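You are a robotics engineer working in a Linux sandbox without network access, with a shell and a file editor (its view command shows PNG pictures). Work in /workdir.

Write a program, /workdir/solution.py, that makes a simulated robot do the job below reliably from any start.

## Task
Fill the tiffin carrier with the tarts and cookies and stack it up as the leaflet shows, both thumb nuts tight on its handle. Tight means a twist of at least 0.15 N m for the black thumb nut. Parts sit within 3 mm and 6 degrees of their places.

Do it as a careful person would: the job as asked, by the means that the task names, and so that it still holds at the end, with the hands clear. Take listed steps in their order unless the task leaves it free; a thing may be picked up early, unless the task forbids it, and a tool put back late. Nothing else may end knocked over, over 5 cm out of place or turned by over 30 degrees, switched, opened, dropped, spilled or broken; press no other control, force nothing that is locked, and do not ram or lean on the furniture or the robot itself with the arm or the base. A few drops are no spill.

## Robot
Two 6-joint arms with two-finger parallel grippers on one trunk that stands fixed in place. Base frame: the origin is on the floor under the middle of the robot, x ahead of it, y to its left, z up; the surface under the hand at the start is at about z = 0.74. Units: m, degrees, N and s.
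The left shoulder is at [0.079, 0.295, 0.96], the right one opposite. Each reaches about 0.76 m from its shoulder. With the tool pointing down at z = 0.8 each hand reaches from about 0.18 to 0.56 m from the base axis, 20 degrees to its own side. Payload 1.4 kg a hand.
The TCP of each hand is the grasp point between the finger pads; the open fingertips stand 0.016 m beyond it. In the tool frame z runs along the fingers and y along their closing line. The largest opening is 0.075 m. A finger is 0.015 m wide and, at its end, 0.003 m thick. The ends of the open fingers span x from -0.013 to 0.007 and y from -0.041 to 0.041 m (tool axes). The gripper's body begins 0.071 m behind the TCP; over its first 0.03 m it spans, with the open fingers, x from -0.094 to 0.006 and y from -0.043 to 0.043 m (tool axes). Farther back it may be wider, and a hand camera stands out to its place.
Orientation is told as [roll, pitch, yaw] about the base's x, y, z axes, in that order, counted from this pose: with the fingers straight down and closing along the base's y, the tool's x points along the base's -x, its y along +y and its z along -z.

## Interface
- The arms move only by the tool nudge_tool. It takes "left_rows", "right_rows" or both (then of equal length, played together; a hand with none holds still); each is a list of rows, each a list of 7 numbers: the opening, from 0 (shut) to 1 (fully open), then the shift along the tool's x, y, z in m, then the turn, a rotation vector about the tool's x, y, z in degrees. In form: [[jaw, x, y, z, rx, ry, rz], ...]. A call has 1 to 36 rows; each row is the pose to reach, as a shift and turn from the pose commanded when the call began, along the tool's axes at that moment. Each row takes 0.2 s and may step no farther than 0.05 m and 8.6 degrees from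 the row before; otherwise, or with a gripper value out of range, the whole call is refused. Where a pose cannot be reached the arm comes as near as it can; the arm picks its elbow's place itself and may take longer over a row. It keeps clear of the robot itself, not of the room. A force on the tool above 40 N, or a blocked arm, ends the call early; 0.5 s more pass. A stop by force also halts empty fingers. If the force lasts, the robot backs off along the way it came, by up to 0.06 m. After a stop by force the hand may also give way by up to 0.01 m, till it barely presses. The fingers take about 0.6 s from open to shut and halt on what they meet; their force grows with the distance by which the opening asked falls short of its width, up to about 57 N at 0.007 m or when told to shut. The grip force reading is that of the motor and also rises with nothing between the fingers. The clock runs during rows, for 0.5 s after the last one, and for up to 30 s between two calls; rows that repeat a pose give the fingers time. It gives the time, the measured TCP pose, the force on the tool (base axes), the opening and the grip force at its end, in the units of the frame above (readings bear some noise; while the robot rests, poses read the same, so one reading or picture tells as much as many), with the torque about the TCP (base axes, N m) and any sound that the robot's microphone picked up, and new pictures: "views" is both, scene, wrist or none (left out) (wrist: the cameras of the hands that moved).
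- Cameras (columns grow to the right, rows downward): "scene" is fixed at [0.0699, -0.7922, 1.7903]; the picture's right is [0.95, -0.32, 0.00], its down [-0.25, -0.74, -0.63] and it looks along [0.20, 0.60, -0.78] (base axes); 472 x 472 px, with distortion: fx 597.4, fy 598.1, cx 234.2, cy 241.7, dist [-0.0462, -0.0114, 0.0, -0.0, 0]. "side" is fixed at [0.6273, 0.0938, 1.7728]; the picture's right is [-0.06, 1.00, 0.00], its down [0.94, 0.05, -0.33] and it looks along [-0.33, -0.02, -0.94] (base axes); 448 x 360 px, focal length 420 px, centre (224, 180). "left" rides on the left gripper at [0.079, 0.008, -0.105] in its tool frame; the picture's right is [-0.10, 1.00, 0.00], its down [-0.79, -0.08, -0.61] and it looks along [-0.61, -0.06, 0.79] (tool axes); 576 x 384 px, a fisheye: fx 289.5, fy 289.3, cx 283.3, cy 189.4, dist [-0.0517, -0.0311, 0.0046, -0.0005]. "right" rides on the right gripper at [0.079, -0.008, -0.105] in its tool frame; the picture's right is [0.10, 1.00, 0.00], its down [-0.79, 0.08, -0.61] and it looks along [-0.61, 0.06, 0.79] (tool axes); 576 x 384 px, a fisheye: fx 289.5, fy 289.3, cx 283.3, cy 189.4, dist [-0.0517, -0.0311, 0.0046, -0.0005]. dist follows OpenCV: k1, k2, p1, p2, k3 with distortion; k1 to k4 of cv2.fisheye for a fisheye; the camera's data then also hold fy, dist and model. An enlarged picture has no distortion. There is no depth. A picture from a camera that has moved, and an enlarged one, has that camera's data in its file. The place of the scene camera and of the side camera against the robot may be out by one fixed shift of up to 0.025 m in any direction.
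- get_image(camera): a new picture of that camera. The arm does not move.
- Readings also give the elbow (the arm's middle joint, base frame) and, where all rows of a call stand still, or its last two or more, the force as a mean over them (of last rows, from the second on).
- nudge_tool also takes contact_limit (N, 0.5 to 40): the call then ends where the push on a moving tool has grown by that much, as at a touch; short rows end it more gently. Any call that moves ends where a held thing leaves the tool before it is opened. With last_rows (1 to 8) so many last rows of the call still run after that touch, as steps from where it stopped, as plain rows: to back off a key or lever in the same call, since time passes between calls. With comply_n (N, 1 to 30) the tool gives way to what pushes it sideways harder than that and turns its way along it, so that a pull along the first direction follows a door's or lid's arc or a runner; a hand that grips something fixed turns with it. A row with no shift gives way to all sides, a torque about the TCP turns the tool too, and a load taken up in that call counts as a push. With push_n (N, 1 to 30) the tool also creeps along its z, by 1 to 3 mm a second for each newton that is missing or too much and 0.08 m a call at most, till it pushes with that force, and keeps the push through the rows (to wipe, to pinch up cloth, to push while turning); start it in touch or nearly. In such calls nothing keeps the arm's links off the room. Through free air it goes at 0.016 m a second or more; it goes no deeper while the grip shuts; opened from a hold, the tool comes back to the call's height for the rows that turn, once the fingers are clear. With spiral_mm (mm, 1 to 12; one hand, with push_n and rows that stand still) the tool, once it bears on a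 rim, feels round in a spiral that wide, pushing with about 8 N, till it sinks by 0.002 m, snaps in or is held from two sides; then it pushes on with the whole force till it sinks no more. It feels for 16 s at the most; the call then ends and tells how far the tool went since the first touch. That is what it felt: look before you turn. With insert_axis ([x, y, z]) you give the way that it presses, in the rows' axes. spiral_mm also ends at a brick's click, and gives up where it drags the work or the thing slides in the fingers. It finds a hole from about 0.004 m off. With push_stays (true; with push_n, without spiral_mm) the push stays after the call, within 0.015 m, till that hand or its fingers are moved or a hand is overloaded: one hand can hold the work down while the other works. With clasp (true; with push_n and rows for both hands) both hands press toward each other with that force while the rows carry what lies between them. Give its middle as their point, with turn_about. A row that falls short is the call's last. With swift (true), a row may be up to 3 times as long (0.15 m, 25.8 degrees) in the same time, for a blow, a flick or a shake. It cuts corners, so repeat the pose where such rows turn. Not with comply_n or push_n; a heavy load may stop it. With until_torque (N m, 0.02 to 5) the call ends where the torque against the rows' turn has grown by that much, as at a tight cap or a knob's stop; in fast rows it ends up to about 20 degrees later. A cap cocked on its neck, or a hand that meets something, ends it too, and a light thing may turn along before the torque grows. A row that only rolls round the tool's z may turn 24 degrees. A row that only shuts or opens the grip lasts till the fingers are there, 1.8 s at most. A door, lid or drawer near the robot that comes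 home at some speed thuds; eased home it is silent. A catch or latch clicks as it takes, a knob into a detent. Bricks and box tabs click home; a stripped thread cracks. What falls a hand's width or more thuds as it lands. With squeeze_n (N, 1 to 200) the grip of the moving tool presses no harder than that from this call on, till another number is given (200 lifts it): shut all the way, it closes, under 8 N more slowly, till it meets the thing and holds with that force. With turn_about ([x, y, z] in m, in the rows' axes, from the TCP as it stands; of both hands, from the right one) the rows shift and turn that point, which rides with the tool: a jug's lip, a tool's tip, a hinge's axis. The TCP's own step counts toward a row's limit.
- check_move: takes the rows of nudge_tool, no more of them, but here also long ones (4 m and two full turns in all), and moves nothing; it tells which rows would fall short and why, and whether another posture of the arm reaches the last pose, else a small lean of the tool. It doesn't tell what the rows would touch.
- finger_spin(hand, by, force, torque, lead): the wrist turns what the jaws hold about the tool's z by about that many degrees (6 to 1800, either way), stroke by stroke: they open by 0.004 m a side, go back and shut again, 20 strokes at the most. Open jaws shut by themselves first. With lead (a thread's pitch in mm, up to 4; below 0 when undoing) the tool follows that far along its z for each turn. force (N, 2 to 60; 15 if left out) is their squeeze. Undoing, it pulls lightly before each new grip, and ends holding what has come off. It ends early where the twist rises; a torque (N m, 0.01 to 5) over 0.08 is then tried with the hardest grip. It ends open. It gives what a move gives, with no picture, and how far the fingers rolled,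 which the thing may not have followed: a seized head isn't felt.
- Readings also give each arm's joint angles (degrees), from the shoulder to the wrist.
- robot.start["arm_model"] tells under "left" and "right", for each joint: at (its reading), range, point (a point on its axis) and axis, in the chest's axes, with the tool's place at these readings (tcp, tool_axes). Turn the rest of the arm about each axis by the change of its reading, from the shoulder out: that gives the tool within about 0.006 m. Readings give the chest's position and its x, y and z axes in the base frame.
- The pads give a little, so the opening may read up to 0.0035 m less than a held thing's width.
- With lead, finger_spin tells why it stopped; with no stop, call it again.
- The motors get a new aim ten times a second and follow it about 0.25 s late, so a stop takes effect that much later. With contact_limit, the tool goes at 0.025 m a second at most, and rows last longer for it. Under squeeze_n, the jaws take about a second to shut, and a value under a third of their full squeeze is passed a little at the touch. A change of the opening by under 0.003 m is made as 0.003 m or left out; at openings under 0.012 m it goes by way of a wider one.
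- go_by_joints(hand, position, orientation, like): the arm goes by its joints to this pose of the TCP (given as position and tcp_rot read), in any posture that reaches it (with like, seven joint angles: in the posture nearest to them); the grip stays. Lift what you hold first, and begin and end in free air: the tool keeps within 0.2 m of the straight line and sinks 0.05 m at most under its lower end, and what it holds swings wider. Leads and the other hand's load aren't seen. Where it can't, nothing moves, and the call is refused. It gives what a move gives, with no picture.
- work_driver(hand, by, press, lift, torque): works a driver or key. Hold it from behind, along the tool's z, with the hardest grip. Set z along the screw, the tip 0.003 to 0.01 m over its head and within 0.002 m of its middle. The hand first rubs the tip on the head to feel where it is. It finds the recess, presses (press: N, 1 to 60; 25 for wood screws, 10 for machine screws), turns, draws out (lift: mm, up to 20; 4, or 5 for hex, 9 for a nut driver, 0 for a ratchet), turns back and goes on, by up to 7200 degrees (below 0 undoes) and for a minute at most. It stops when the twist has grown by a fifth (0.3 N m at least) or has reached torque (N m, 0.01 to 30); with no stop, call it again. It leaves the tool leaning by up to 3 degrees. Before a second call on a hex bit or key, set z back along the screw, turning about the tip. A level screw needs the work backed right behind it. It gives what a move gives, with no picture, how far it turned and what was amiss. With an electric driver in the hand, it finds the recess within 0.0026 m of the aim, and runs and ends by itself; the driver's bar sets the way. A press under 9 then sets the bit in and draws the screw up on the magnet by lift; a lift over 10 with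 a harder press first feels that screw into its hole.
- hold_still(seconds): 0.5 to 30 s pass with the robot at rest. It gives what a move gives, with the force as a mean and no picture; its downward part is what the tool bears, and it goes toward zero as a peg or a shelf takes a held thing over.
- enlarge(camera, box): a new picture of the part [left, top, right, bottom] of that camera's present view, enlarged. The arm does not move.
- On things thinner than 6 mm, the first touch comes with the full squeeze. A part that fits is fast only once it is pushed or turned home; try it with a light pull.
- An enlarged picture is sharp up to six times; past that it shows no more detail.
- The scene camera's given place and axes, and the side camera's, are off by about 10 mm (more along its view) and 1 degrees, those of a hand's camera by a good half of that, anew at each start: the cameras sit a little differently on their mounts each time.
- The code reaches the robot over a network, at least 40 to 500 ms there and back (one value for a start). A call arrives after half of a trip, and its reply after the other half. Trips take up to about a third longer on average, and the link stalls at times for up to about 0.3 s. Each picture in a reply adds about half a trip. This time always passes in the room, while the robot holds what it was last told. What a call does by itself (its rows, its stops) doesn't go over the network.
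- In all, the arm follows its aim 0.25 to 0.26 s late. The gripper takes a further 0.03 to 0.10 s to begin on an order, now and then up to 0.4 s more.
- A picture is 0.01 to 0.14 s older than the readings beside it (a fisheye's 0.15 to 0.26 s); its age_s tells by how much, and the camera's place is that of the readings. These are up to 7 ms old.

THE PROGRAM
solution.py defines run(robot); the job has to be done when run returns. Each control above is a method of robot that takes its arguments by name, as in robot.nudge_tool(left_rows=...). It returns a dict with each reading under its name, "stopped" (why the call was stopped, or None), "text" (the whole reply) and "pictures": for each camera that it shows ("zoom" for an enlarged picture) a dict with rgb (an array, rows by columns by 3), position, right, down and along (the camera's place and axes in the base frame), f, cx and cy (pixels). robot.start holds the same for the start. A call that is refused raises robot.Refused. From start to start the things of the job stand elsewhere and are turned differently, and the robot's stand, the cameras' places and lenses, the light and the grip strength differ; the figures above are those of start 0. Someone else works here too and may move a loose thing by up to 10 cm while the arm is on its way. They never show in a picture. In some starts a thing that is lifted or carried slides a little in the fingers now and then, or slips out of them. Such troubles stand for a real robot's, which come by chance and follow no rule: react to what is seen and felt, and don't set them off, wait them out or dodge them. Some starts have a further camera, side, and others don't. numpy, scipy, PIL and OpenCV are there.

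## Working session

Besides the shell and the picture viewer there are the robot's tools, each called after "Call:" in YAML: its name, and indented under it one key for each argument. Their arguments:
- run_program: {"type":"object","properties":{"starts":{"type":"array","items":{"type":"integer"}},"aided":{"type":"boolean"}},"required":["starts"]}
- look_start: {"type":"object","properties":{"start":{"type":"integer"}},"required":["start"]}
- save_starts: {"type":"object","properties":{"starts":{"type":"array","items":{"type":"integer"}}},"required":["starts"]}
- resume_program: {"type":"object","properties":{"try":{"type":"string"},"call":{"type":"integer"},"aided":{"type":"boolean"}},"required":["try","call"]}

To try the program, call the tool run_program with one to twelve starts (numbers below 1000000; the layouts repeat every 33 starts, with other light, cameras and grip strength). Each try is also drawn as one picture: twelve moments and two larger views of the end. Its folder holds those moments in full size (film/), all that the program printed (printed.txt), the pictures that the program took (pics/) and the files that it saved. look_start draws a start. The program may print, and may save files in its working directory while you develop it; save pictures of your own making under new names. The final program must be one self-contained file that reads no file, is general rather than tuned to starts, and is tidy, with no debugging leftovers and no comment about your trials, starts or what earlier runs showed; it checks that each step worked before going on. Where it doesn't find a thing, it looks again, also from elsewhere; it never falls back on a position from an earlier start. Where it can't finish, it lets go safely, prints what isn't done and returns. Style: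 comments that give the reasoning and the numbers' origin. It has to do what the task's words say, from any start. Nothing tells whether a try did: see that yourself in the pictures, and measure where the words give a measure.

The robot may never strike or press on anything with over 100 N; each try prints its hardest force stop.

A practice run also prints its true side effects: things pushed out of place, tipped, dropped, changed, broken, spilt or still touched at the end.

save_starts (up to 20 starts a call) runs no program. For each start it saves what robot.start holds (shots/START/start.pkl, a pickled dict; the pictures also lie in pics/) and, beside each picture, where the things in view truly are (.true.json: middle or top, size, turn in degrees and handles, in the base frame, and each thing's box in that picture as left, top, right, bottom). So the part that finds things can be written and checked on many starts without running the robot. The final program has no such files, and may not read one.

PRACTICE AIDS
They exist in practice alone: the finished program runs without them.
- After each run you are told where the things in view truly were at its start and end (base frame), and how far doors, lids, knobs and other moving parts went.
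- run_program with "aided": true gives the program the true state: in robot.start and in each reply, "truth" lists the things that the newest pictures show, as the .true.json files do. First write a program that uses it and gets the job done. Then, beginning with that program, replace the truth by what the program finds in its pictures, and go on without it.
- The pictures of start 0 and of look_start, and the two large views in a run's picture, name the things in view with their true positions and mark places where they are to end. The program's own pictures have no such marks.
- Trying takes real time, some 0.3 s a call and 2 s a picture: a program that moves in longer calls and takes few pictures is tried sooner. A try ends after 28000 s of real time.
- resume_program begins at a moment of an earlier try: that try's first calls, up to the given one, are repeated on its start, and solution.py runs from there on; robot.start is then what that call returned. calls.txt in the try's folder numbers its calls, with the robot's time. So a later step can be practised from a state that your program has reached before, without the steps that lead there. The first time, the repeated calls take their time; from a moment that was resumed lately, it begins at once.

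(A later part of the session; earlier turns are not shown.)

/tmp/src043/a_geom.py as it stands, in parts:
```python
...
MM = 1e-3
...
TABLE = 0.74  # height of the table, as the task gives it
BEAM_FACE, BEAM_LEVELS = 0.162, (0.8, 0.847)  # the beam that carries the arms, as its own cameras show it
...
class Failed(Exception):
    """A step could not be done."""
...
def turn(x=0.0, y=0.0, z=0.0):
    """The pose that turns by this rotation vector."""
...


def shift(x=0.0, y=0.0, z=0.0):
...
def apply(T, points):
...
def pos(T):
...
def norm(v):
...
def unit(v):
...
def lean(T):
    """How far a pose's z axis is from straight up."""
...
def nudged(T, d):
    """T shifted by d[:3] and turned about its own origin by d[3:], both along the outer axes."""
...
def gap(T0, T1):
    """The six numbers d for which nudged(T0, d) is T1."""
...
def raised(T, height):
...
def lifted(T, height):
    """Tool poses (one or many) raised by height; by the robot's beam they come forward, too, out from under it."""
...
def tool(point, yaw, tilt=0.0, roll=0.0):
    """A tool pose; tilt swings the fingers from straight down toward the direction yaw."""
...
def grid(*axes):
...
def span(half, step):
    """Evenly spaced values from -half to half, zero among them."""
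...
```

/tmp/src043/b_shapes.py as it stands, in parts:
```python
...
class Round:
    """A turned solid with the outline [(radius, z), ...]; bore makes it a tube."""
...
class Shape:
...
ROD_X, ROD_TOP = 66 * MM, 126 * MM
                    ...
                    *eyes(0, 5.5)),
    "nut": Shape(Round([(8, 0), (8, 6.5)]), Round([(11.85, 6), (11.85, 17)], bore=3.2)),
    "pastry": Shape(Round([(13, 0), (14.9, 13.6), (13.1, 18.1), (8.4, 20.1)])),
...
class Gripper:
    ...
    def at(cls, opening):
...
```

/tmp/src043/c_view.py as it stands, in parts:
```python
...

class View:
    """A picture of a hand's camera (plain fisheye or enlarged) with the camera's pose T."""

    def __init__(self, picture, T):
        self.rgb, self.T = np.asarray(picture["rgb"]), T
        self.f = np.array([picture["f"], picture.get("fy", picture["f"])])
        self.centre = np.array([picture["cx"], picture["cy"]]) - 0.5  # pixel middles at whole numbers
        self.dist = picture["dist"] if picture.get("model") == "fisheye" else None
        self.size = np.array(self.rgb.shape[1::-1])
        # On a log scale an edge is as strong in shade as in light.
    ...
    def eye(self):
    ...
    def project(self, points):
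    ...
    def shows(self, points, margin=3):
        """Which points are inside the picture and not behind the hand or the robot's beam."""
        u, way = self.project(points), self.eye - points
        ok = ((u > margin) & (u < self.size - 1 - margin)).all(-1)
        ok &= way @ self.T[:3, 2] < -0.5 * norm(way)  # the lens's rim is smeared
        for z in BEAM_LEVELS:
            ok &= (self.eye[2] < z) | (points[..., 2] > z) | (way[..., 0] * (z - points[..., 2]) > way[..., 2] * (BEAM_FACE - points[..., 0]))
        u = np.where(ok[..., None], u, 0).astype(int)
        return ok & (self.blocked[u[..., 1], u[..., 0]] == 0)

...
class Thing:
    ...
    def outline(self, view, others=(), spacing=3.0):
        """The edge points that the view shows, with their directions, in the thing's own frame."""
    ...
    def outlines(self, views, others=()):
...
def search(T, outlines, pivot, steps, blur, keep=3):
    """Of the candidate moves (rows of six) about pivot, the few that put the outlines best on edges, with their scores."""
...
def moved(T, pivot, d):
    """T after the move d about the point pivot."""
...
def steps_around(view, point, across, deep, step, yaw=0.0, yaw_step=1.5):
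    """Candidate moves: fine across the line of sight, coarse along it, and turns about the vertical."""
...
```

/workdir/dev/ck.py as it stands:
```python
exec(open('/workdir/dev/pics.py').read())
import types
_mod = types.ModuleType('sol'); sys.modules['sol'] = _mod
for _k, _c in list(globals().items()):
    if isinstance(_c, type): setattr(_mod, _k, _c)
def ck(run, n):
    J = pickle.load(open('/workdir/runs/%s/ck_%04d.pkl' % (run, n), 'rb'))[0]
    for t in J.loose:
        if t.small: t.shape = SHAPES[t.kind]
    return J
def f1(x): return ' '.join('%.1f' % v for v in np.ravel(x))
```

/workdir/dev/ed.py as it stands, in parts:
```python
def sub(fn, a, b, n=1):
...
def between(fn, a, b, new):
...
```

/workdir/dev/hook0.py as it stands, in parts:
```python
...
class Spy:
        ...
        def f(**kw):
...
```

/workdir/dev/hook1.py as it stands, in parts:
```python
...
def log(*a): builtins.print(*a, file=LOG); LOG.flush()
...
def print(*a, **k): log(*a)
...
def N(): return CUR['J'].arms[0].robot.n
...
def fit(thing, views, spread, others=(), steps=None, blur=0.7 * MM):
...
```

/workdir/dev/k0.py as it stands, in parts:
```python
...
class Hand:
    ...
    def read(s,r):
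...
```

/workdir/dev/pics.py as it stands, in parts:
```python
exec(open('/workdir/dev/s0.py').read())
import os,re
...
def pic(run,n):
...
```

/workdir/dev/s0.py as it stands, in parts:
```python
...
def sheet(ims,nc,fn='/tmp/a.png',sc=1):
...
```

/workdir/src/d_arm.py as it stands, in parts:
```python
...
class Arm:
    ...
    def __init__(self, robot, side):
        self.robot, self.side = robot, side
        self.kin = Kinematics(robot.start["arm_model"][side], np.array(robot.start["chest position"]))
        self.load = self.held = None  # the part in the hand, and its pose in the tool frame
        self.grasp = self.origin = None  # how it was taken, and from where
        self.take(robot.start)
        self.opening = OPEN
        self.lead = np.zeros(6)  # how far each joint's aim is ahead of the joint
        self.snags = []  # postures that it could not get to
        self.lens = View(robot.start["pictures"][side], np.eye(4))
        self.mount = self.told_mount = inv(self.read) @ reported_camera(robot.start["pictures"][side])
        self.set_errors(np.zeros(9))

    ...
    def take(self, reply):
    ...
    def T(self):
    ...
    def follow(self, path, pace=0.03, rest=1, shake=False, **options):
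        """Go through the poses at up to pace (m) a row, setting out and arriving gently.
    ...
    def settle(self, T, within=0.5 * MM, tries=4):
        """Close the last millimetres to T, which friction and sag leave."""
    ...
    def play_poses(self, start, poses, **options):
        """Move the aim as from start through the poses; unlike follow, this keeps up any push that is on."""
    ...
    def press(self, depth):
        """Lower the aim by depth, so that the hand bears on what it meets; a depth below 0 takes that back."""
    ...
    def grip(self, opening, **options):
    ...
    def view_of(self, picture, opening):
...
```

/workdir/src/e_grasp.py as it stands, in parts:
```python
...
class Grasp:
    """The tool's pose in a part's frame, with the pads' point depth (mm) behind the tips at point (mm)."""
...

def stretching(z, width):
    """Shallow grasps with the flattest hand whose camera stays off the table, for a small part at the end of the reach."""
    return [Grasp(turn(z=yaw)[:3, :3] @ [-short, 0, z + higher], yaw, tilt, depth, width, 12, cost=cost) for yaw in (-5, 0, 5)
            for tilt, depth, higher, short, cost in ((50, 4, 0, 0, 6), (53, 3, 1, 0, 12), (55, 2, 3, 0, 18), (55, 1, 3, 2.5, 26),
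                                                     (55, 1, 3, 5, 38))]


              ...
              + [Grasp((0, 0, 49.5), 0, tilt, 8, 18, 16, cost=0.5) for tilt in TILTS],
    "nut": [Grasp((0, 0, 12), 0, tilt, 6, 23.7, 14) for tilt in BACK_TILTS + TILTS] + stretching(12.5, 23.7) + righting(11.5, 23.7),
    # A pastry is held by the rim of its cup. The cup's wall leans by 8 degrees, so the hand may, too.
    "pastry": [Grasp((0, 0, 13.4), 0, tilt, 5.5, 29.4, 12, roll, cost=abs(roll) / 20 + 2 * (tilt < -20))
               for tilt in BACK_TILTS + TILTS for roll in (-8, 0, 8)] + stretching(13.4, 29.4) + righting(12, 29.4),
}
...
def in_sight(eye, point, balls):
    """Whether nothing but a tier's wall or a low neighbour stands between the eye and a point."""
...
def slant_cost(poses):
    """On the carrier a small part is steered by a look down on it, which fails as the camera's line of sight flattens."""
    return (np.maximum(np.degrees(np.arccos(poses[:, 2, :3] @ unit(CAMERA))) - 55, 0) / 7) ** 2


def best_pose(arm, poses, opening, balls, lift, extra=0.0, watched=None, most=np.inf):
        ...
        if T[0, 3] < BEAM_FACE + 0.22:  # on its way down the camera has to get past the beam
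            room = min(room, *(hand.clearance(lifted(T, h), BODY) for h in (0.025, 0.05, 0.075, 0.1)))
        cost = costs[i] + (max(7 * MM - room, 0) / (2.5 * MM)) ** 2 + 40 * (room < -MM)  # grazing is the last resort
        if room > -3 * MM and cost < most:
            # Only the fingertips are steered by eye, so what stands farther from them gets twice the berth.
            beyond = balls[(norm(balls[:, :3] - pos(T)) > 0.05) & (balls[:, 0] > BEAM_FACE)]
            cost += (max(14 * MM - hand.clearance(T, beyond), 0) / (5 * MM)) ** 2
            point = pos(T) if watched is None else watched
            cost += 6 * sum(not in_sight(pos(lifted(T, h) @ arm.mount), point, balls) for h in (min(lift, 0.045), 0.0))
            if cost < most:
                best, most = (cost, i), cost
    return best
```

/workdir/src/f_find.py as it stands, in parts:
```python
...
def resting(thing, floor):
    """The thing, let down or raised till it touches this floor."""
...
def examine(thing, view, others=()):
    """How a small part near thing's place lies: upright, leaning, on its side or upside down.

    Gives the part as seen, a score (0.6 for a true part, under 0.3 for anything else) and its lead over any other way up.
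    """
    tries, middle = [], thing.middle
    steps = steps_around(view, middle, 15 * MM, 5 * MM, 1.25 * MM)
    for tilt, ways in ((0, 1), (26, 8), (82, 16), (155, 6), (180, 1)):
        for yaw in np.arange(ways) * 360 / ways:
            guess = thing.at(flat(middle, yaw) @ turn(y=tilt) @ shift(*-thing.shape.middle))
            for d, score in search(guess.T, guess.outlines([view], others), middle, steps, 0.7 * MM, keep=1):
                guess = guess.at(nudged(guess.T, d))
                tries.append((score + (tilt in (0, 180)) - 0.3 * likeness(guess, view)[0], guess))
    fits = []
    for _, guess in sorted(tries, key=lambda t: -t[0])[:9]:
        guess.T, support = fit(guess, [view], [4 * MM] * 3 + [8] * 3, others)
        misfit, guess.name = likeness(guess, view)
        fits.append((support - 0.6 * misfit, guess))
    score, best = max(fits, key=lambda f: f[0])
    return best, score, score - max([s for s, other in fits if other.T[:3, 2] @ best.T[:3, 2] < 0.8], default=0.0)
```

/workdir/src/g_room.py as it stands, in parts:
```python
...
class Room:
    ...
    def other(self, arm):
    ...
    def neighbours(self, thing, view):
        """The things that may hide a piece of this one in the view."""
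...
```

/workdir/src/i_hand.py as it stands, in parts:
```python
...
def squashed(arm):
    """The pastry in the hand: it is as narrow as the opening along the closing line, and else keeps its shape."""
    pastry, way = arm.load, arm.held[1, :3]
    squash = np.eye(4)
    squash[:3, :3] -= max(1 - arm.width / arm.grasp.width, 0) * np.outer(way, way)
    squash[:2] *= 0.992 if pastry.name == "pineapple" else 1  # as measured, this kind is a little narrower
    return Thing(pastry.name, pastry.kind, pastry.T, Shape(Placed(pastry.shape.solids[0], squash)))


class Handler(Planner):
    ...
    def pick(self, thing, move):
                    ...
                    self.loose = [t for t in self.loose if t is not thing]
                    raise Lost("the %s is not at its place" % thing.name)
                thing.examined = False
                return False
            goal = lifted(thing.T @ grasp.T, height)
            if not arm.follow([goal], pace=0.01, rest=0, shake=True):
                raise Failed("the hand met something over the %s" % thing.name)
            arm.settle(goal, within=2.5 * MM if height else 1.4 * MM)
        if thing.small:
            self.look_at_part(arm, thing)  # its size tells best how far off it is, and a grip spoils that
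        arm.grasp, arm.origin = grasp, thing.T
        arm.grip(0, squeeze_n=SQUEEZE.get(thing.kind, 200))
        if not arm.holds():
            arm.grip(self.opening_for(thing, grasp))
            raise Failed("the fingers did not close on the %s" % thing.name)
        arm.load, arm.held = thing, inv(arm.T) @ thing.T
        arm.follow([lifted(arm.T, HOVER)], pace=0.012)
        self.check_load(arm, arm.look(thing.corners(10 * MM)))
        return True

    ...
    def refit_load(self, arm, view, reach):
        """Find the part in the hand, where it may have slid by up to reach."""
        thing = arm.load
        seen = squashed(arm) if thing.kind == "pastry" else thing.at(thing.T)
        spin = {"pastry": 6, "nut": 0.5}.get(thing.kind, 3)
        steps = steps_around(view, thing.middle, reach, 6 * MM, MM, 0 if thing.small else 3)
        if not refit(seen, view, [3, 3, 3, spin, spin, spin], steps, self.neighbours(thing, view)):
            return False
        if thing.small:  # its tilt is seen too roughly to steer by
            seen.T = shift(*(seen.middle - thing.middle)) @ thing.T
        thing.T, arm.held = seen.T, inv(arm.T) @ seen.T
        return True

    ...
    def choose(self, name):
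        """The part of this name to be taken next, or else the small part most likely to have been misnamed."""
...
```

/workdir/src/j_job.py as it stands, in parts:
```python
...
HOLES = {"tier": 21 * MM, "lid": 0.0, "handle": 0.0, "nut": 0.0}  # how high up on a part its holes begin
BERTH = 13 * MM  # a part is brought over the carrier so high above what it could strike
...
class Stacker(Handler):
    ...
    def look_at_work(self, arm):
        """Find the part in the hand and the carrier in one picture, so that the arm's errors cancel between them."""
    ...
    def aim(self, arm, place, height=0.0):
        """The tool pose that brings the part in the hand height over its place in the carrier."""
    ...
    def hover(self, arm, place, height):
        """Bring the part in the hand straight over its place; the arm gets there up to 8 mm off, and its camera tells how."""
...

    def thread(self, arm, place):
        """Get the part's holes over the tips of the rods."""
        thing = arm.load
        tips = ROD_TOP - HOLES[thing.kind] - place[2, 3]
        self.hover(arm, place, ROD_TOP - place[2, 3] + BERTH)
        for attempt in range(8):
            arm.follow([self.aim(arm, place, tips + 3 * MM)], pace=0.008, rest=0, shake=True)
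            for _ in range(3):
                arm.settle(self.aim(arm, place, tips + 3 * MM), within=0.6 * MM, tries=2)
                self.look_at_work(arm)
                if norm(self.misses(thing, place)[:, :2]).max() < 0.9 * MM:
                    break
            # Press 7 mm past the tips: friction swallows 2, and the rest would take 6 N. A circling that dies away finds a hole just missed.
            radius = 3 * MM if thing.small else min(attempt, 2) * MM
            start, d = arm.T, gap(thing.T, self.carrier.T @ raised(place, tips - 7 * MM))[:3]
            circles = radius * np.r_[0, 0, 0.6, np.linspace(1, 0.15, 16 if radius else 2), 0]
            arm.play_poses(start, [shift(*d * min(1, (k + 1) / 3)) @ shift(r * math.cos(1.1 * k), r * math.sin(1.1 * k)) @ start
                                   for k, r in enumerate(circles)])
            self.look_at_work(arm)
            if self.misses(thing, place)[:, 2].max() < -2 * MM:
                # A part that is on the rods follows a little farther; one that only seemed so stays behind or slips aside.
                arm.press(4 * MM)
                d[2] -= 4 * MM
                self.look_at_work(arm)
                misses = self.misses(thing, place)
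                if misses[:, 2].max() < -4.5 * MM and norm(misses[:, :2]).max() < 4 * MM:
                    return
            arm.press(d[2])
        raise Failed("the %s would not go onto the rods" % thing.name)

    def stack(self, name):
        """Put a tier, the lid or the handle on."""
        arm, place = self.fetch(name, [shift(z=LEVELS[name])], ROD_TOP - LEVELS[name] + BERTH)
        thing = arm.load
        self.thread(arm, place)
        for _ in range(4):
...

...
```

View /tmp/a.png

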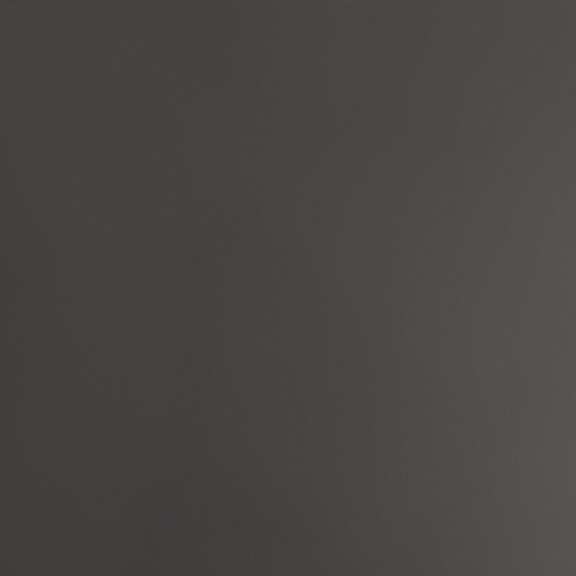

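```bash
cd /workdir; cp -r src /tmp/src047; python - <<'E'
exec(open('dev/ed.py').read())
sub('src/b_shapes.py','''"nut": Shape(Round([(8, 0), (8, 6.5)]), Round([(11.85, 6), (11.85, 17)], bore=3.2)),''',
 '''"nut": Shape(Round([(8, 0), (8, 6.6)], marks=[(3.6, 0)]), Round([(11, 6.1), (12, 7), (12, 17.1), (11, 18.1)], bore=3.3)),''')
sub('src/c_view.py','''        for z in BEAM_LEVELS:
            ok &= (self.eye[2] < z) | (points[..., 2] > z) | (way[..., 0] * (z - points[..., 2]) > way[..., 2] * (BEAM_FACE - points[..., 0]))
''','''        ok &= past_beam(self.eye, points)
''')
sub('src/c_view.py','''class View:
''','''def past_beam(eye, points):
    """Which points the robot's beam leaves in sight."""
    way, x, z = eye - points, points[..., 0], points[..., 2]
    return np.all([(eye[2] < level) | (z > level) | (way[..., 0] * (level - z) > way[..., 2] * (BEAM_FACE - x))
                   for level in BEAM_LEVELS], 0)


class View:
''')
between('src/e_grasp.py','def stretching','\n\nTILTS','''def stretching(width):
    """Grasps with the flattest hand whose camera stays off the table, for a small part at the end of the reach.

    The tips get as far beyond the part's middle as they can; short of it, only friction keeps the part between them.
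    """
    return [Grasp(turn(z=yaw)[:3, :3] @ [beyond, 0, z], yaw, tilt, 0, width, 12, cost=cost) for yaw in (-5, 0, 5)
            for tilt, z, beyond, cost in ((50, 11, 3.5, 6), (55, 15, 4, 11), (55, 15, 1.5, 21), (55, 15, -1, 33),
                                          (55, 15, -3.5, 47), (55, 15, -6.5, 63), (55, 15, -9.5, 80))]
''')
sub('src/e_grasp.py','stretching(12.5, 23.7)','stretching(23.7)')
sub('src/e_grasp.py','stretching(13.4, 29.4)','stretching(29.4)')
sub('src/e_grasp.py','''            cost += 6 * sum(not in_sight(pos(lifted(T, h) @ arm.mount), point, balls) for h in (min(lift, 0.045), 0.0))
''','''            for eye in (pos(lifted(T, h) @ arm.mount) for h in (min(lift, 0.045), 0.0)):
                cost += 6 * (not in_sight(eye, point, balls)) + 30 * (not past_beam(eye, point))
''')
E
for d in runs/047_start*; do echo -n "$(basename $d | cut -c10-): "; python - $d <<'E'
import sys,re
L=open(sys.argv[1]+'/log.txt').read().split('\n'); out=[]; n=0
for i,l in enumerate(L):
    m=re.match(r'\s*(\d+) fit (green|yellow|pink|lid|handle) (\S+)',l)
    if m and i>2 and L[i-1].split()[1:3]==['fit','base'] and L[i-2].split()[1:3]==['fit','base']: out.append(m[2][0]+m[3])
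    m=re.match(r'\s*\d+ pick (pine|choc|cash)\S* at \S+ \S+ (\S+)',l)
    if m and (float(m[2])>750.5 and m[1]=='pine' and 0 or float(m[2])>770): n+=1
print(' '.join(out),'| off:',sum(len(l.split('off:')[1].split('|')) for l in L if 'off:' in l and l.split('off:')[1].strip()))
E
done
```

```text
101: g0.70 y0.78 p0.72 l0.63 h0.66 | off: 1
102: g0.74 y0.78 p0.57 l0.72 h0.74 | off: 12
103: g0.71 y0.78 p0.73 l0.62 h0.66 | off: 2
104: g0.72 y0.83 p0.76 l0.70 h0.72 | off: 4
107: g0.79 y0.84 p0.79 l0.78 h0.72 | off: 4
110: g0.72 y0.83 p0.32 p0.35 | off: 21
111: g0.65 y0.73 p0.66 l0.60 h0.60 | off: 5
116: g0.81 y0.82 p0.77 l0.79 h0.83 | off: 7
122: g0.82 y0.88 p0.83 l0.72 h0.74 | off: 0
125: g0.81 y0.88 p0.86 l0.75 h0.70 | off: 1
126: g0.77 y0.87 p0.80 | off: 0
131: g0.81 y0.84 | off: 1
```

```bash
cd /workdir; cat > /tmp/pl.py <<'E'
import glob,re,numpy as np,sys
R=[]
for d in sorted(glob.glob('runs/%s_start*'%sys.argv[1])):
    L=open(d+'/log.txt').read().split('\n'); w=None
    for i,l in enumerate(L):
        m=re.match(r'\s*(\d+) grip 0.0 -> (\S+)',l)
        if m: w=float(m[2])
        m=re.match(r'\s*\d+ pick (\S+) at (\S+) (\S+) (\S+)',l)
        if m: z=float(m[4])
        m=re.match(r'\s*SET (\S+) (\S+) (\S+) (\S+) yaw (\S+) tilt (\S+)',l)
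        if m:
            a=[x for x in L[i:i+9] if 'AFTER' in x]
            if a:
                A=np.array(a[0].split()[1:],float); S=np.array(m.groups()[1:4],float)
                off=np.linalg.norm(abs(A[:2])-22.3); dz=S[2]-A[2]
                R.append((off,np.linalg.norm(abs(S[:2])-22.3),np.linalg.norm(A[:2]-S[:2]),dz,float(m[6]),w))
                if off>1.9 and '110' not in d and '102' not in d: print(d[-3:],m[1][:4],'set',S,'d',(A-S).round(1),'off %.1f'%off,'yaw',m[5],'tilt',m[6],'w',w,re.search(r'(\d+) grip',L[i+1])[1])
R=np.array(R); print(len(R),'pct 50/80/90/95'); print(np.percentile(R[:,:4],[50,80,90,95],axis=0).round(1))
E
python /tmp/pl.py 047
```

```text
101 pine set [23.2 23.2 16.3] d [ 0.2 -3.  -4.5] off 2.4 yaw 147 tilt 21 w 25.2 203
101 cash set [-21.7 -21.9  77.6] d [ 1.8  0.3 -5.4] off 2.5 yaw 101 tilt 21 w 24.7 773
103 pine set [-21.3  23.3  11. ] d [0.2 1.6 0.8] off 2.9 yaw 44 tilt -0 w 27.1 336
103 pine set [-20.6  23.3  12.2] d [ 0.3  0.7 -0.4] off 2.6 yaw 44 tilt -0 w 26.4 386
103 cash set [-21.8  23.   73. ] d [ 1.4  0.  -0.9] off 2.0 yaw 41 tilt 20 w 26.4 836
104 pine set [-22.6 -23.5  15.4] d [ 0.3 -3.3 -3.2] off 4.5 yaw -70 tilt 1 w 20.1 420
104 pine set [-22.8 -21.7  15.2] d [-2.3  1.3 -2.9] off 3.4 yaw -50 tilt 21 w 20.1 478
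104 choc set [-22.3 -20.1  45.1] d [ 1.   0.9 -2.7] off 3.3 yaw -64 tilt 21 w 26.2 771
104 cash set [-22.   22.9  75. ] d [ 1.7 -1.6 -3.1] off 2.2 yaw 23 tilt 37 w 25.5 1006
107 pine set [-22.1  23.   13.3] d [-1.5  2.3 -1. ] off 3.3 yaw 27 tilt 26 w 26.7 310
107 choc set [-22.1 -22.9  43.3] d [-1.7 -1.3 -1.7] off 2.4 yaw -47 tilt 36 w 24.8 449
107 choc set [-22.1 -21.6  44.3] d [ 1.8  0.1 -2.6] off 2.2 yaw -35 tilt 21 w 25.3 571
107 cash set [ 23.5 -22.8  76.1] d [-0.4 -2.4 -4.5] off 3.0 yaw 44 tilt 27 w 24.6 697
107 cash set [ 22.2 -21.6  71.4] d [-1.1  1.   0.2] off 2.1 yaw 44 tilt 27 w 25.2 898
111 pine set [-23.1  20.3  17. ] d [-0.7  0.8 -5. ] off 1.9 yaw 26 tilt 27 w 25.4 200
111 choc set [-23.2  20.6  46.5] d [-0.4  0.2 -4.4] off 2.0 yaw 43 tilt 20 w 27.1 723
111 cash set [ 22.4 -22.3  72.2] d [-0.4  3.4 -0.3] off 3.4 yaw 16 tilt 32 w 27.1 1137
111 cash set [ 22.5 -21.3  72.7] d [-1.1  1.  -0.9] off 2.2 yaw 42 tilt 32 w 24.8 1184
116 pine set [ 21.3 -23.5  12.9] d [-3.7  4.8 -1.1] off 5.9 yaw -127 tilt 21 w 24.8 291
116 pine set [-22.2 -22.8  13.1] d [ 0.1 -1.7 -1.3] off 2.2 yaw 6 tilt 10 w 26.3 329
116 pine set [ 23.  -22.2  14.6] d [ 0.9 -3.1 -2.6] off 3.4 yaw 36 tilt 0 w 23.7 747
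125 cash set [-22.2  21.9  73.8] d [ 0.9 -2.  -1.5] off 2.6 yaw 48 tilt 21 w 24.7 765
131 pine set [-22.1  24.   12.2] d [ 0.5  0.5 -0.5] off 2.3 yaw -147 tilt 21 w 27.0 213
163 pct 50/80/90/95
[[1.  0.6 0.9 2. ]
 [2.  0.8 1.6 3. ]
 [2.5 1.2 2.3 3.8]
 [3.4 1.4 3.2 4.4]]
```

```bash
cd /workdir; cat > /tmp/pl2.py <<'E'
exec(open('/workdir/dev/s0.py').read())
import re
st=unit(np.array([-.072,0,.111])); R=[]
for d in sorted(glob.glob('runs/047_start*')):
    if '102' in d or '110' in d: continue
    L=open(d+'/log.txt').read().split('\n'); state=None
    for i,l in enumerate(L):
        m=re.match(r'\s*\d+ pick (pine|choc|cash)\S* at .* (left|right) cost \S+ yaw (\S+) tilt (\S+) ->',l)
        if m: sw=tool([0,0,0],float(m[3]),float(m[4]))[:3,:3]@st; state='pre'; H=[]; E=[]; name=m[1]; S=[]
        m=re.match(r'\s*(\d+) grip 0.0 -> (\S+)',l)
        if m and state=='pre': state='held'; w=float(m[2]); d1=None
        if state=='held':
            m=re.match(r'\s*\d+ fit (pine|choc|cash)\S* (\S+) d (\S+) (\S+) (\S+)',l)
            if m:
                S.append(float(m[2]))
                if d1 is None: d1=np.array(m.groups()[2:],float)@sw
            m=re.match(r'\s*in hand (\S+) (\S+) (\S+)',l)
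            if m: H.append(np.array(m.groups(),float)@st)
            m=re.match(r'\s*vs truth (\S+) (\S+) (\S+) along (\S+)',l)
            if m: E.append((len(H),float(m[4])))
            if 'SET' in l:
                state=None
                if len(E)>=2 and E[-1][0]==len(H)-1 and w>23:
                    true=np.median([H[k]-e for k,e in E]); pre=H[0]-d1
                    R.append((['pine','choc','cash'].index(name),E[-1][1],pre-true,H[0]-true,np.mean([pre]+H)-true,np.median([pre]+H)-true,np.ptp([H[k]-e for k,e in E]),true))
R=np.array(R); print(len(R),'cols: last, pre, first, mean, median, ptp true, true')
for k in (None,0,1,2):
    r=R if k is None else R[R[:,0]==k]; print(k,'mean',r[:,1:].mean(0).round(1),'sd',r[:,1:].std(0).round(1),'p90',np.percentile(abs(r[:,1:]),90,axis=0).round(1))
E
OMP_NUM_THREADS=1 python /tmp/pl2.py
```

```text
128 cols: last, pre, first, mean, median, ptp true, true
None mean [-0.3  0.4  0.1  0.1  0.1  0.8 -0.4] sd [1.4 1.6 1.2 1.2 1.2 0.5 1.6] p90 [2.1 2.3 1.7 1.6 1.6 1.4 2.6]
0 mean [ 0.5  1.6  0.7  0.8  0.8  0.8 -1.5] sd [1.3 1.8 1.4 1.3 1.3 0.4 1.7] p90 [1.8 2.8 1.9 1.9 1.8 1.3 2.8]
1 mean [-0.7 -0.4 -0.4 -0.4 -0.4  0.8  0. ] sd [1.1 1.  1.  0.8 0.9 0.4 0.9] p90 [2.  1.6 1.7 1.7 1.4 1.4 1.3]
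2 mean [-0.7 -0.3 -0.3 -0.3 -0.3  0.8  0.5] sd [1.5 0.9 0.8 0.9 0.9 0.5 1.3] p90 [2.9 1.5 1.3 1.4 1.4 1.4 2.1]
```

```bash
cd /workdir; python - <<'E'
exec(open('dev/ed.py').read())
sub('src/i_hand.py','0.992 if','0.987 if')
sub('src/i_hand.py','''        if thing.small:  # its tilt is seen too roughly to steer by
            seen.T = shift(*(seen.middle - thing.middle)) @ thing.T
''','''        if thing.small:
            # Its tilt is seen too roughly to steer by, and its distance is told only by its size. For a pastry the
            # mean of all looks is taken; a nut, whose sides the fingers hide, keeps the distance it had before the grip.
            arm.looks += 1
            d, sight = seen.middle - thing.middle, unit(thing.middle - view.eye)
            seen.T = shift(*(d - (d @ sight) * sight * (1 - (thing.kind == "pastry") / arm.looks))) @ thing.T
''')
sub('src/i_hand.py','arm.grasp, arm.origin = grasp, thing.T','arm.grasp, arm.origin, arm.looks = grasp, thing.T, 1')
sub('src/d_arm.py','''        self.take(robot.start)
''','''        self.looks = 0  # how often it has been seen there
        self.take(robot.start)
''')
between('src/j_job.py','    def thread(','    def stack(','''    def thread(self, arm, place):
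        """Get the part's holes over the tips of the rods."""
        thing = arm.load
        tips = ROD_TOP - HOLES[thing.kind] - place[2, 3]
        self.hover(arm, place, ROD_TOP - place[2, 3] + BERTH)
        # How far off a nut is from the camera is the least sure, so after a miss it is tried nearer and farther.
        sight = unit((thing.middle - pos(arm.T @ arm.mount)) @ self.carrier.T[:3, :3] * [1, 1, 0])
        for attempt, beyond in enumerate((0, 2.5, -2.5, 0, 5, -5, 7.5, -7.5)):
            goal = shift(*sight * beyond * MM * thing.small) @ place
            arm.follow([self.aim(arm, goal, tips + 3 * MM)], pace=0.008, rest=0, shake=True)
            for _ in range(3):
                arm.settle(self.aim(arm, goal, tips + 3 * MM), within=0.6 * MM, tries=2)
                self.look_at_work(arm)
                if norm(self.misses(thing, goal)[:, :2]).max() < 0.9 * MM:
                    break
            # Press 7 mm past the tips: friction swallows 2, and the rest would take 6 N. A circling that dies away finds a hole just missed.
            radius = 3 * MM if thing.small else min(attempt, 2) * MM
            start, d = arm.T, gap(thing.T, self.carrier.T @ raised(goal, tips - 7 * MM))[:3]
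            circles = radius * np.r_[0, 0, 0.6, np.linspace(1, 0.15, 16 if radius else 2), 0]
            arm.play_poses(start, [shift(*d * min(1, (k + 1) / 3)) @ shift(r * math.cos(1.1 * k), r * math.sin(1.1 * k)) @ start
                                   for k, r in enumerate(circles)])
            self.look_at_work(arm)
            if self.misses(thing, goal)[:, 2].max() < -2 * MM:
                # A part that is on the rods follows a little farther; one that only seemed so stays behind or slips aside.
                arm.press(4 * MM)
                d[2] -= 4 * MM
                self.look_at_work(arm)
                misses = self.misses(thing, goal)
                if misses[:, 2].max() < -5 * MM and norm(misses[:, :2]).max() < 4 * MM:
                    return
            arm.press(d[2])
        raise Failed("the %s would not go onto the rods" % thing.name)

''')
E
for d in runs/047_start{101,103,104,107,111,122,125}; do echo "== $d"; awk '/===== start_nut/{p=1} /===== run_down/{p=0} p' $d/log.txt | grep "misses\|pick\|nut [lr]\|Setb" | sed 's/ *misses/m/; s/ *nut \(left\|right\) \(\S*\).*/ON \2/; s/.*pick.*-> .*yaw/PICK yaw/; s/Setback.*/FAIL/' | tr '\n' '|' | cut -c1-700; echo; done
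```

```text
== runs/047_start101
PICK yaw 44 tilt 42|   926 examine nut doubt 0.00 -> nut lean 1 score 0.65 lead 0.15 d -1.4 -0.7 5.1 (1.3s)|PICK yaw 44 tilt 42|m 1.2 -1.6 5.2|m -0.5 0.6 1.5|m 3.9 -4.1 1.5|m 0.1 -1.1 3.4|m 0.4 -1.6 3.2|m -0.3 0.5 3.2|m 5.7 -5.6 -3.7|m 5.9 -5.9 -4.3|m -0.7 -0.4 2.2|m 3.9 -4.4 1.4|m 0.6 0.3 2.9|m 4.1 -3.2 1.4|m -2.1 -1.2 1.6|m 1.8 -1.9 3.6|m 0.3 0.6 3.0|m 4.4 -3.7 1.6|m 0.7 -0.6 2.9|m 1.2 -1.3 3.1|m 1.2 -0.3 2.9|m 3.5 -3.0 1.5|m 0.8 -0.5 2.4|m 1.3 -1.2 3.8|m 1.3 -1.7 4.0|m 2.8 -3.3 1.4|m 1.3 -1.4 2.2|m 0.2 0.3 2.6|m 4.5 -5.1 0.1|FAIL|ON 118.00|ON 118.00|PICK yaw 74 tilt 20|   1135 examine nut doubt 0.02 -> nut lean 0 score 0.70 lead 0.18 d -3.2 -1.4 3.8 (0.4s)|PICK yaw 74 tilt 20|m 1.4 -1.3 2

== runs/047_start103
PICK yaw -61 tilt 20|   977 examine nut doubt 0.03 -> nut lean 0 score 0.71 lead 0.20 d -0.8 0.5 2.0 (0.9s)|PICK yaw -61 tilt 20|m -0.6 -0.1 0.9|m -1.4 -0.6 -2.1|m -1.4 -0.5 -2.5|m -0.0 1.6 -0.5|m -1.3 -0.5 6.7|m -2.1 -1.0 5.7|m -1.1 0.7 -9.1|m -1.1 0.4 -9.1|ON 117.04|PICK yaw 44 tilt 10|   1037 examine nut doubt 0.06 -> nut lean 1 score 0.70 lead 0.21 d -0.5 0.2 1.1 (0.7s)|PICK yaw 44 tilt 10|m 1.5 0.4 3.4|m -0.2 2.2 2.5|m 0.3 0.8 4.7|m 0.5 -1.5 -4.7|m 0.7 -1.6 -5.0|ON 116.62|

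== runs/047_start104
PICK yaw -68 tilt 11|   1158 examine nut doubt 0.01 -> nut lean 1 score 0.71 lead 0.20 d 1.8 -3.6 0.5 (0.5s)|PICK yaw -68 tilt 11|m 0.4 0.1 2.2|m 1.3 0.9 -6.4|m 1.5 1.1 -8.4|ON 117.65|PICK yaw -23 tilt 0|   1198 examine nut doubt 0.01 -> nut lean 0 score 0.74 lead 0.21 d 1.3 -0.6 -0.4 (0.4s)|PICK yaw 22 tilt -0|m -0.3 -0.0 3.5|m -0.3 -0.2 -4.7|m -0.4 -0.1 -4.9|ON 118.00|FAIL|ON 118.00|ON 116.79|PICK yaw -23 tilt 0|   1281 examine nut doubt 0.02 -> nut lean 1 score 0.69 lead 0.02 d 3.6 -0.1 -6.7 (0.8s)|   1286 examine nut doubt 0.02 -> nut lean 1 score 0.71 lead 0.07 d 1.1 2.2 -6.3 (0.6s)|   1291 examine nut doubt 0.02 -> nut lean 6 score 0.67 lead 0.03 d 2.9 -3.1 -7.7 (0.8s)|FAIL|ON 118.00|O

== runs/047_start107
PICK yaw 43 tilt 9|   1110 examine nut doubt 0.00 -> nut lean 2 score 0.69 lead 0.24 d -0.5 -0.9 5.9 (0.4s)|PICK yaw -62 tilt 21|m 1.5 0.5 1.2|m 0.9 -0.4 2.6|m 0.2 -1.5 5.4|m 0.3 -1.5 -0.6|m 0.8 -0.3 3.2|m -0.2 -1.4 -0.6|m 0.5 -0.6 2.1|m -0.2 0.4 -3.2|m -0.3 0.2 -5.4|ON 117.29|PICK yaw 44 tilt 9|   1177 examine nut doubt 0.02 -> nut lean 1 score 0.70 lead 0.22 d 2.1 -1.0 1.8 (1.0s)|PICK yaw 44 tilt 9|m -0.3 1.2 0.0|m -1.1 -1.2 4.0|m -1.1 -0.7 3.8|m -0.1 -1.3 -3.6|m -0.0 -1.2 -4.1|m -1.2 -1.4 6.8|m -1.1 -0.4 3.5|m -0.8 -0.9 3.9|m 0.1 -0.6 -4.9|m -0.0 -0.6 -7.6|ON 116.40|

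== runs/047_start111
PICK yaw -15 tilt 26|   1299 examine nut doubt 0.03 -> nut lean 1 score 0.65 lead 0.23 d -2.5 1.3 3.9 (0.3s)|PICK yaw -15 tilt 26|m 0.2 -1.1 3.8|m 0.3 0.3 0.9|m 0.0 -0.9 -8.8|m 0.1 -0.8 -8.7|ON 117.32|PICK yaw 1 tilt 37|   1337 examine nut doubt 0.05 -> nut lean 0 score 0.62 lead 0.23 d -2.6 -2.3 3.4 (0.4s)|PICK yaw 1 tilt 37|m -1.3 0.1 2.2|m 0.6 0.8 2.9|m -0.2 0.3 1.1|m -2.5 -3.7 1.3|m -0.2 0.4 1.4|m -2.3 -2.6 1.3|m 2.1 -0.7 1.8|m -0.5 0.0 2.0|m -3.4 -3.6 1.3|m 0.6 -0.3 2.4|m -1.7 -3.7 1.3|m 0.6 -0.7 1.1|m -1.6 -3.9 1.3|m -0.1 0.7 1.0|m -2.9 -3.0 1.4|m 0.1 -0.9 1.1|m -0.8 -0.3 5.6|m -2.6 -3.4 1.3|m 0.4 -0.3 1.0|m -1.9 -3.5 1.3|FAIL|ON 116.18|ON 118.00|PICK yaw 46 tilt 37|   1495 examine nut

== runs/047_start122
PICK yaw -47 tilt 11|   949 examine nut doubt 0.02 -> nut lean 0 score 0.71 lead 0.21 d 1.9 -0.0 0.0 (1.1s)|PICK yaw -47 tilt 11|m 1.2 -0.5 1.5|m 0.9 -0.3 2.9|m 0.5 -0.8 3.6|m -0.4 -0.6 -7.1|m -1.0 -0.7 -9.1|ON 117.47|PICK yaw 44 tilt -21|   994 examine nut doubt 0.07 -> nut lean 1 score 0.73 lead 0.40 d 2.5 -0.9 4.2 (1.5s)|PICK yaw 44 tilt -21|m 0.3 0.6 2.2|m -0.7 -0.1 -6.2|m -0.6 -0.3 -7.7|ON 116.27|

== runs/047_start125
PICK yaw -55 tilt 9|   960 examine nut doubt 0.01 -> nut lean 1 score 0.75 lead 0.23 d -0.3 -3.7 4.1 (0.6s)|PICK yaw -55 tilt 9|m -0.6 -0.2 3.1|m -0.3 0.1 -6.4|m -0.1 1.5 -8.1|ON 116.55|PICK yaw 65 tilt -36|   999 examine nut doubt 0.02 -> nut lean 1 score 0.81 lead 0.38 d -0.8 -3.9 2.3 (0.7s)|PICK yaw 65 tilt -36|m 0.4 0.7 2.2|m 0.1 0.1 -7.0|m 0.2 0.5 -8.1|ON 116.75|
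```

```bash
cd /workdir; python - <<'E'
exec(open('dev/ed.py').read())
sub('src/e_grasp.py','- 55, 0) / 7) ** 2','- 55, 0) / 4.5) ** 2')
sub('src/f_find.py','''    score, best = max(fits, key=lambda f: f[0])
    return best, score, score - max([s for s, other in fits if other.T[:3, 2] @ best.T[:3, 2] < 0.8], default=0.0)''',
'''    score, best = max(fits, key=lambda f: f[0], default=(0.0, thing))
    return best, score, score - max([s for s, other in fits if other.T[:3, 2] @ best.T[:3, 2] < 0.8], default=0.0)


def examine_large(thing, view, others=()):
    """The same for a large part, which may have fallen with one side onto something.

    But for its eyes a tier looks the same after a quarter turn; the lead is that over this turn.
    """
    coarse = steps_around(view, thing.middle, 14 * MM, 15 * MM, 2 * MM, 10, 5)
    fine = grid(*[span(2 * MM, 2 * MM)] * 2, span(3 * MM, 3 * MM), span(4, 2), span(4, 2), span(2.5, 2.5))

    def fitted(guess):
        for _ in range(2):
            guess.T, support = fit(guess, [view], [6 * MM] * 3 + [4] * 3, others, fine, MM)
        return support, guess

    tries = []
    for tilt, ways in ((0, 1), (7, 6), (14, 10), (22, 12)):
        for axis in (turn(z=yaw)[:3, 0] for yaw in np.arange(ways) * 360 / ways):
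            guess = resting(thing.at(nudged(thing.T, np.r_[0, 0, 0, axis * tilt])), TABLE)
            for d, score in search(guess.T, guess.outlines([view], others), guess.middle, coarse, 1.5 * MM, keep=1):
                tries.append((score + (tilt == 0), guess.at(moved(guess.T, guess.middle, d))))
    score, best = max((fitted(guess) for _, guess in sorted(tries, key=lambda t: -t[0])[:5]), key=lambda f: f[0], default=(0.0, thing))
    rival = fitted(best.at(best.T @ turn(z=90))) if thing.kind == "tier" else (0.0, best)
    return (best if score > rival[0] else rival[1]), max(score, rival[0]), 3 * abs(score - rival[0])''')
E
grep -n "pick pink\|fit pink.*FAILED" runs/047_start110/log.txt | cut -c1-120 | head -12; grep -A1 "pick \(pink\|yellow\|green\)" runs/047_start102/log.txt | cut -c1-120
```

```text
411: 563 pick pink at 484.0 266.0 740.0 lean 0 left cost 1.9 yaw 85 tilt 26 -> 441.7 -46.9 812.3 lean 0 yaw -1 tilt 26
439: 628 pick pink at 510.0 166.0 740.0 lean 0 left cost 2.6 yaw -83 tilt 32 -> 441.6 -46.9 812.6 lean 0 yaw -1 tilt 32
440:   633 fit pink 0.32 d -1.1 -0.7 0.3 -0.2 0.1 -2.1  FAILED
441:   633 fit pink 0.32 d -1.1 -0.8 0.3 -0.2 0.1 -2.2  FAILED
461: 683 pick pink at 508.0 164.0 740.0 lean 0 left cost 1.8 yaw -80 tilt 26 -> 441.7 -47.3 812.2 lean 0 yaw -1 tilt 26
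462:   689 fit pink 0.32 d 2.3 0.8 -1.7 -0.4 -0.5 -4.0  FAILED
463:   689 fit pink 0.32 d 2.3 0.7 -1.7 -0.4 -0.5 -4.1  FAILED
469:   727 fit pink 0.32 d 0.0 0.0 -0.4 0.4 0.6 -0.6  FAILED
489: 777 pick pink at 510.0 166.0 740.0 lean 0 left cost 1.7 yaw -83 tilt 26 -> 441.8 -46.9 812.5 lean 0 yaw -1 tilt 26
490:   783 fit pink 0.34 d -0.9 -2.7 -3.0 -0.3 -0.0 -2.4  FAILED
491:   783 fit pink 0.34 d -1.0 -2.7 -3.0 -0.3 -0.0 -2.5  FAILED
511: 833 pick pink at 504.0 166.0 740.0 lean 0 left cost 1.7 yaw -85 tilt 26 -> 441.4 -47.0 812.4 lean 0 yaw -1 tilt 26
 85 pick green at 439.9 322.1 740.0 lean 0 left cost 4.0 yaw 46 tilt 20 -> 474.7 -4.8 753.7 lean 0 yaw 25 tilt 20
   90 fit green 0.73 d 1.2 -0.0 2.6 0.4 -0.1 0.3
--
 309 pick yellow at 446.1 146.9 740.0 lean 0 left cost 1.2 yaw -0 tilt 32 -> 471.7 -6.6 784.3 lean 1 yaw -65 tilt 33
   314 fit yellow 0.75 d -1.2 -1.7 3.9 -0.3 -0.3 0.3
--
 558 pick pink at 731.7 321.9 740.0 lean 0 left cost 2.4 yaw -19 tilt 42 -> 472.5 -6.6 813.3 lean 0 yaw 25 tilt 42
   564 fit pink 0.62 d 1.9 0.8 4.1 0.1 -0.4 0.3
```

```bash
cd /workdir; cat > /tmp/t2.py <<'E'
exec(open('/workdir/dev/ck.py').read())
def drawn(view, things):
    im=view.rgb.copy()
    for t in things:
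        X,_=t.outline(view)
        for u in view.project(apply(t.T,X)): cv2.circle(im,tuple(np.round(u).astype(int)),1,(255,255,0),-1)
    return im
ims=[]
for run,c,n,name in (('047_start110',628,633,'pink'),('047_start110',683,689,'pink'),('047_start110',777,783,'pink'),('047_start102',558,564,'pink'),('047_start102',309,314,'yellow'),('047_start102',85,90,'green')):
    J=ck(run,c); t=J.choose(name); arm=J.arms[0]; v=arm.view_of(pic(run,n),.019)
    t0=time.time(); s,sc,lead=examine_large(t,v,J.neighbours(t,v))
    print(n,'%.2f %.2f lean %.1f'%(sc,lead,lean(s.T)),f1(gap(t.T,s.T)*[1e3,1e3,1e3,1,1,1]),'%.1fs'%(time.time()-t0)); ims.append(drawn(v,[s]))
sheet(ims,3,sc=.7)
E
OMP_NUM_THREADS=1 python /tmp/t2.py
```

```text
633 0.72 0.20 lean 17.8 -0.9 -3.8 18.7 -17.7 -2.0 -2.8 1.6s
689 0.72 0.21 lean 17.9 1.4 -2.6 18.7 -17.7 -2.4 -5.4 1.5s
783 0.73 0.18 lean 17.9 -0.7 -4.9 18.7 -17.7 -2.0 -2.8 1.5s
564 0.69 0.18 lean 0.4 1.6 1.0 4.3 -0.2 -0.4 90.4 1.5s
314 0.75 0.13 lean 0.4 -1.2 -1.7 3.8 -0.3 -0.3 0.3 1.7s
90 0.73 0.21 lean 0.5 1.3 0.0 2.6 0.5 -0.1 0.3 1.6s
```

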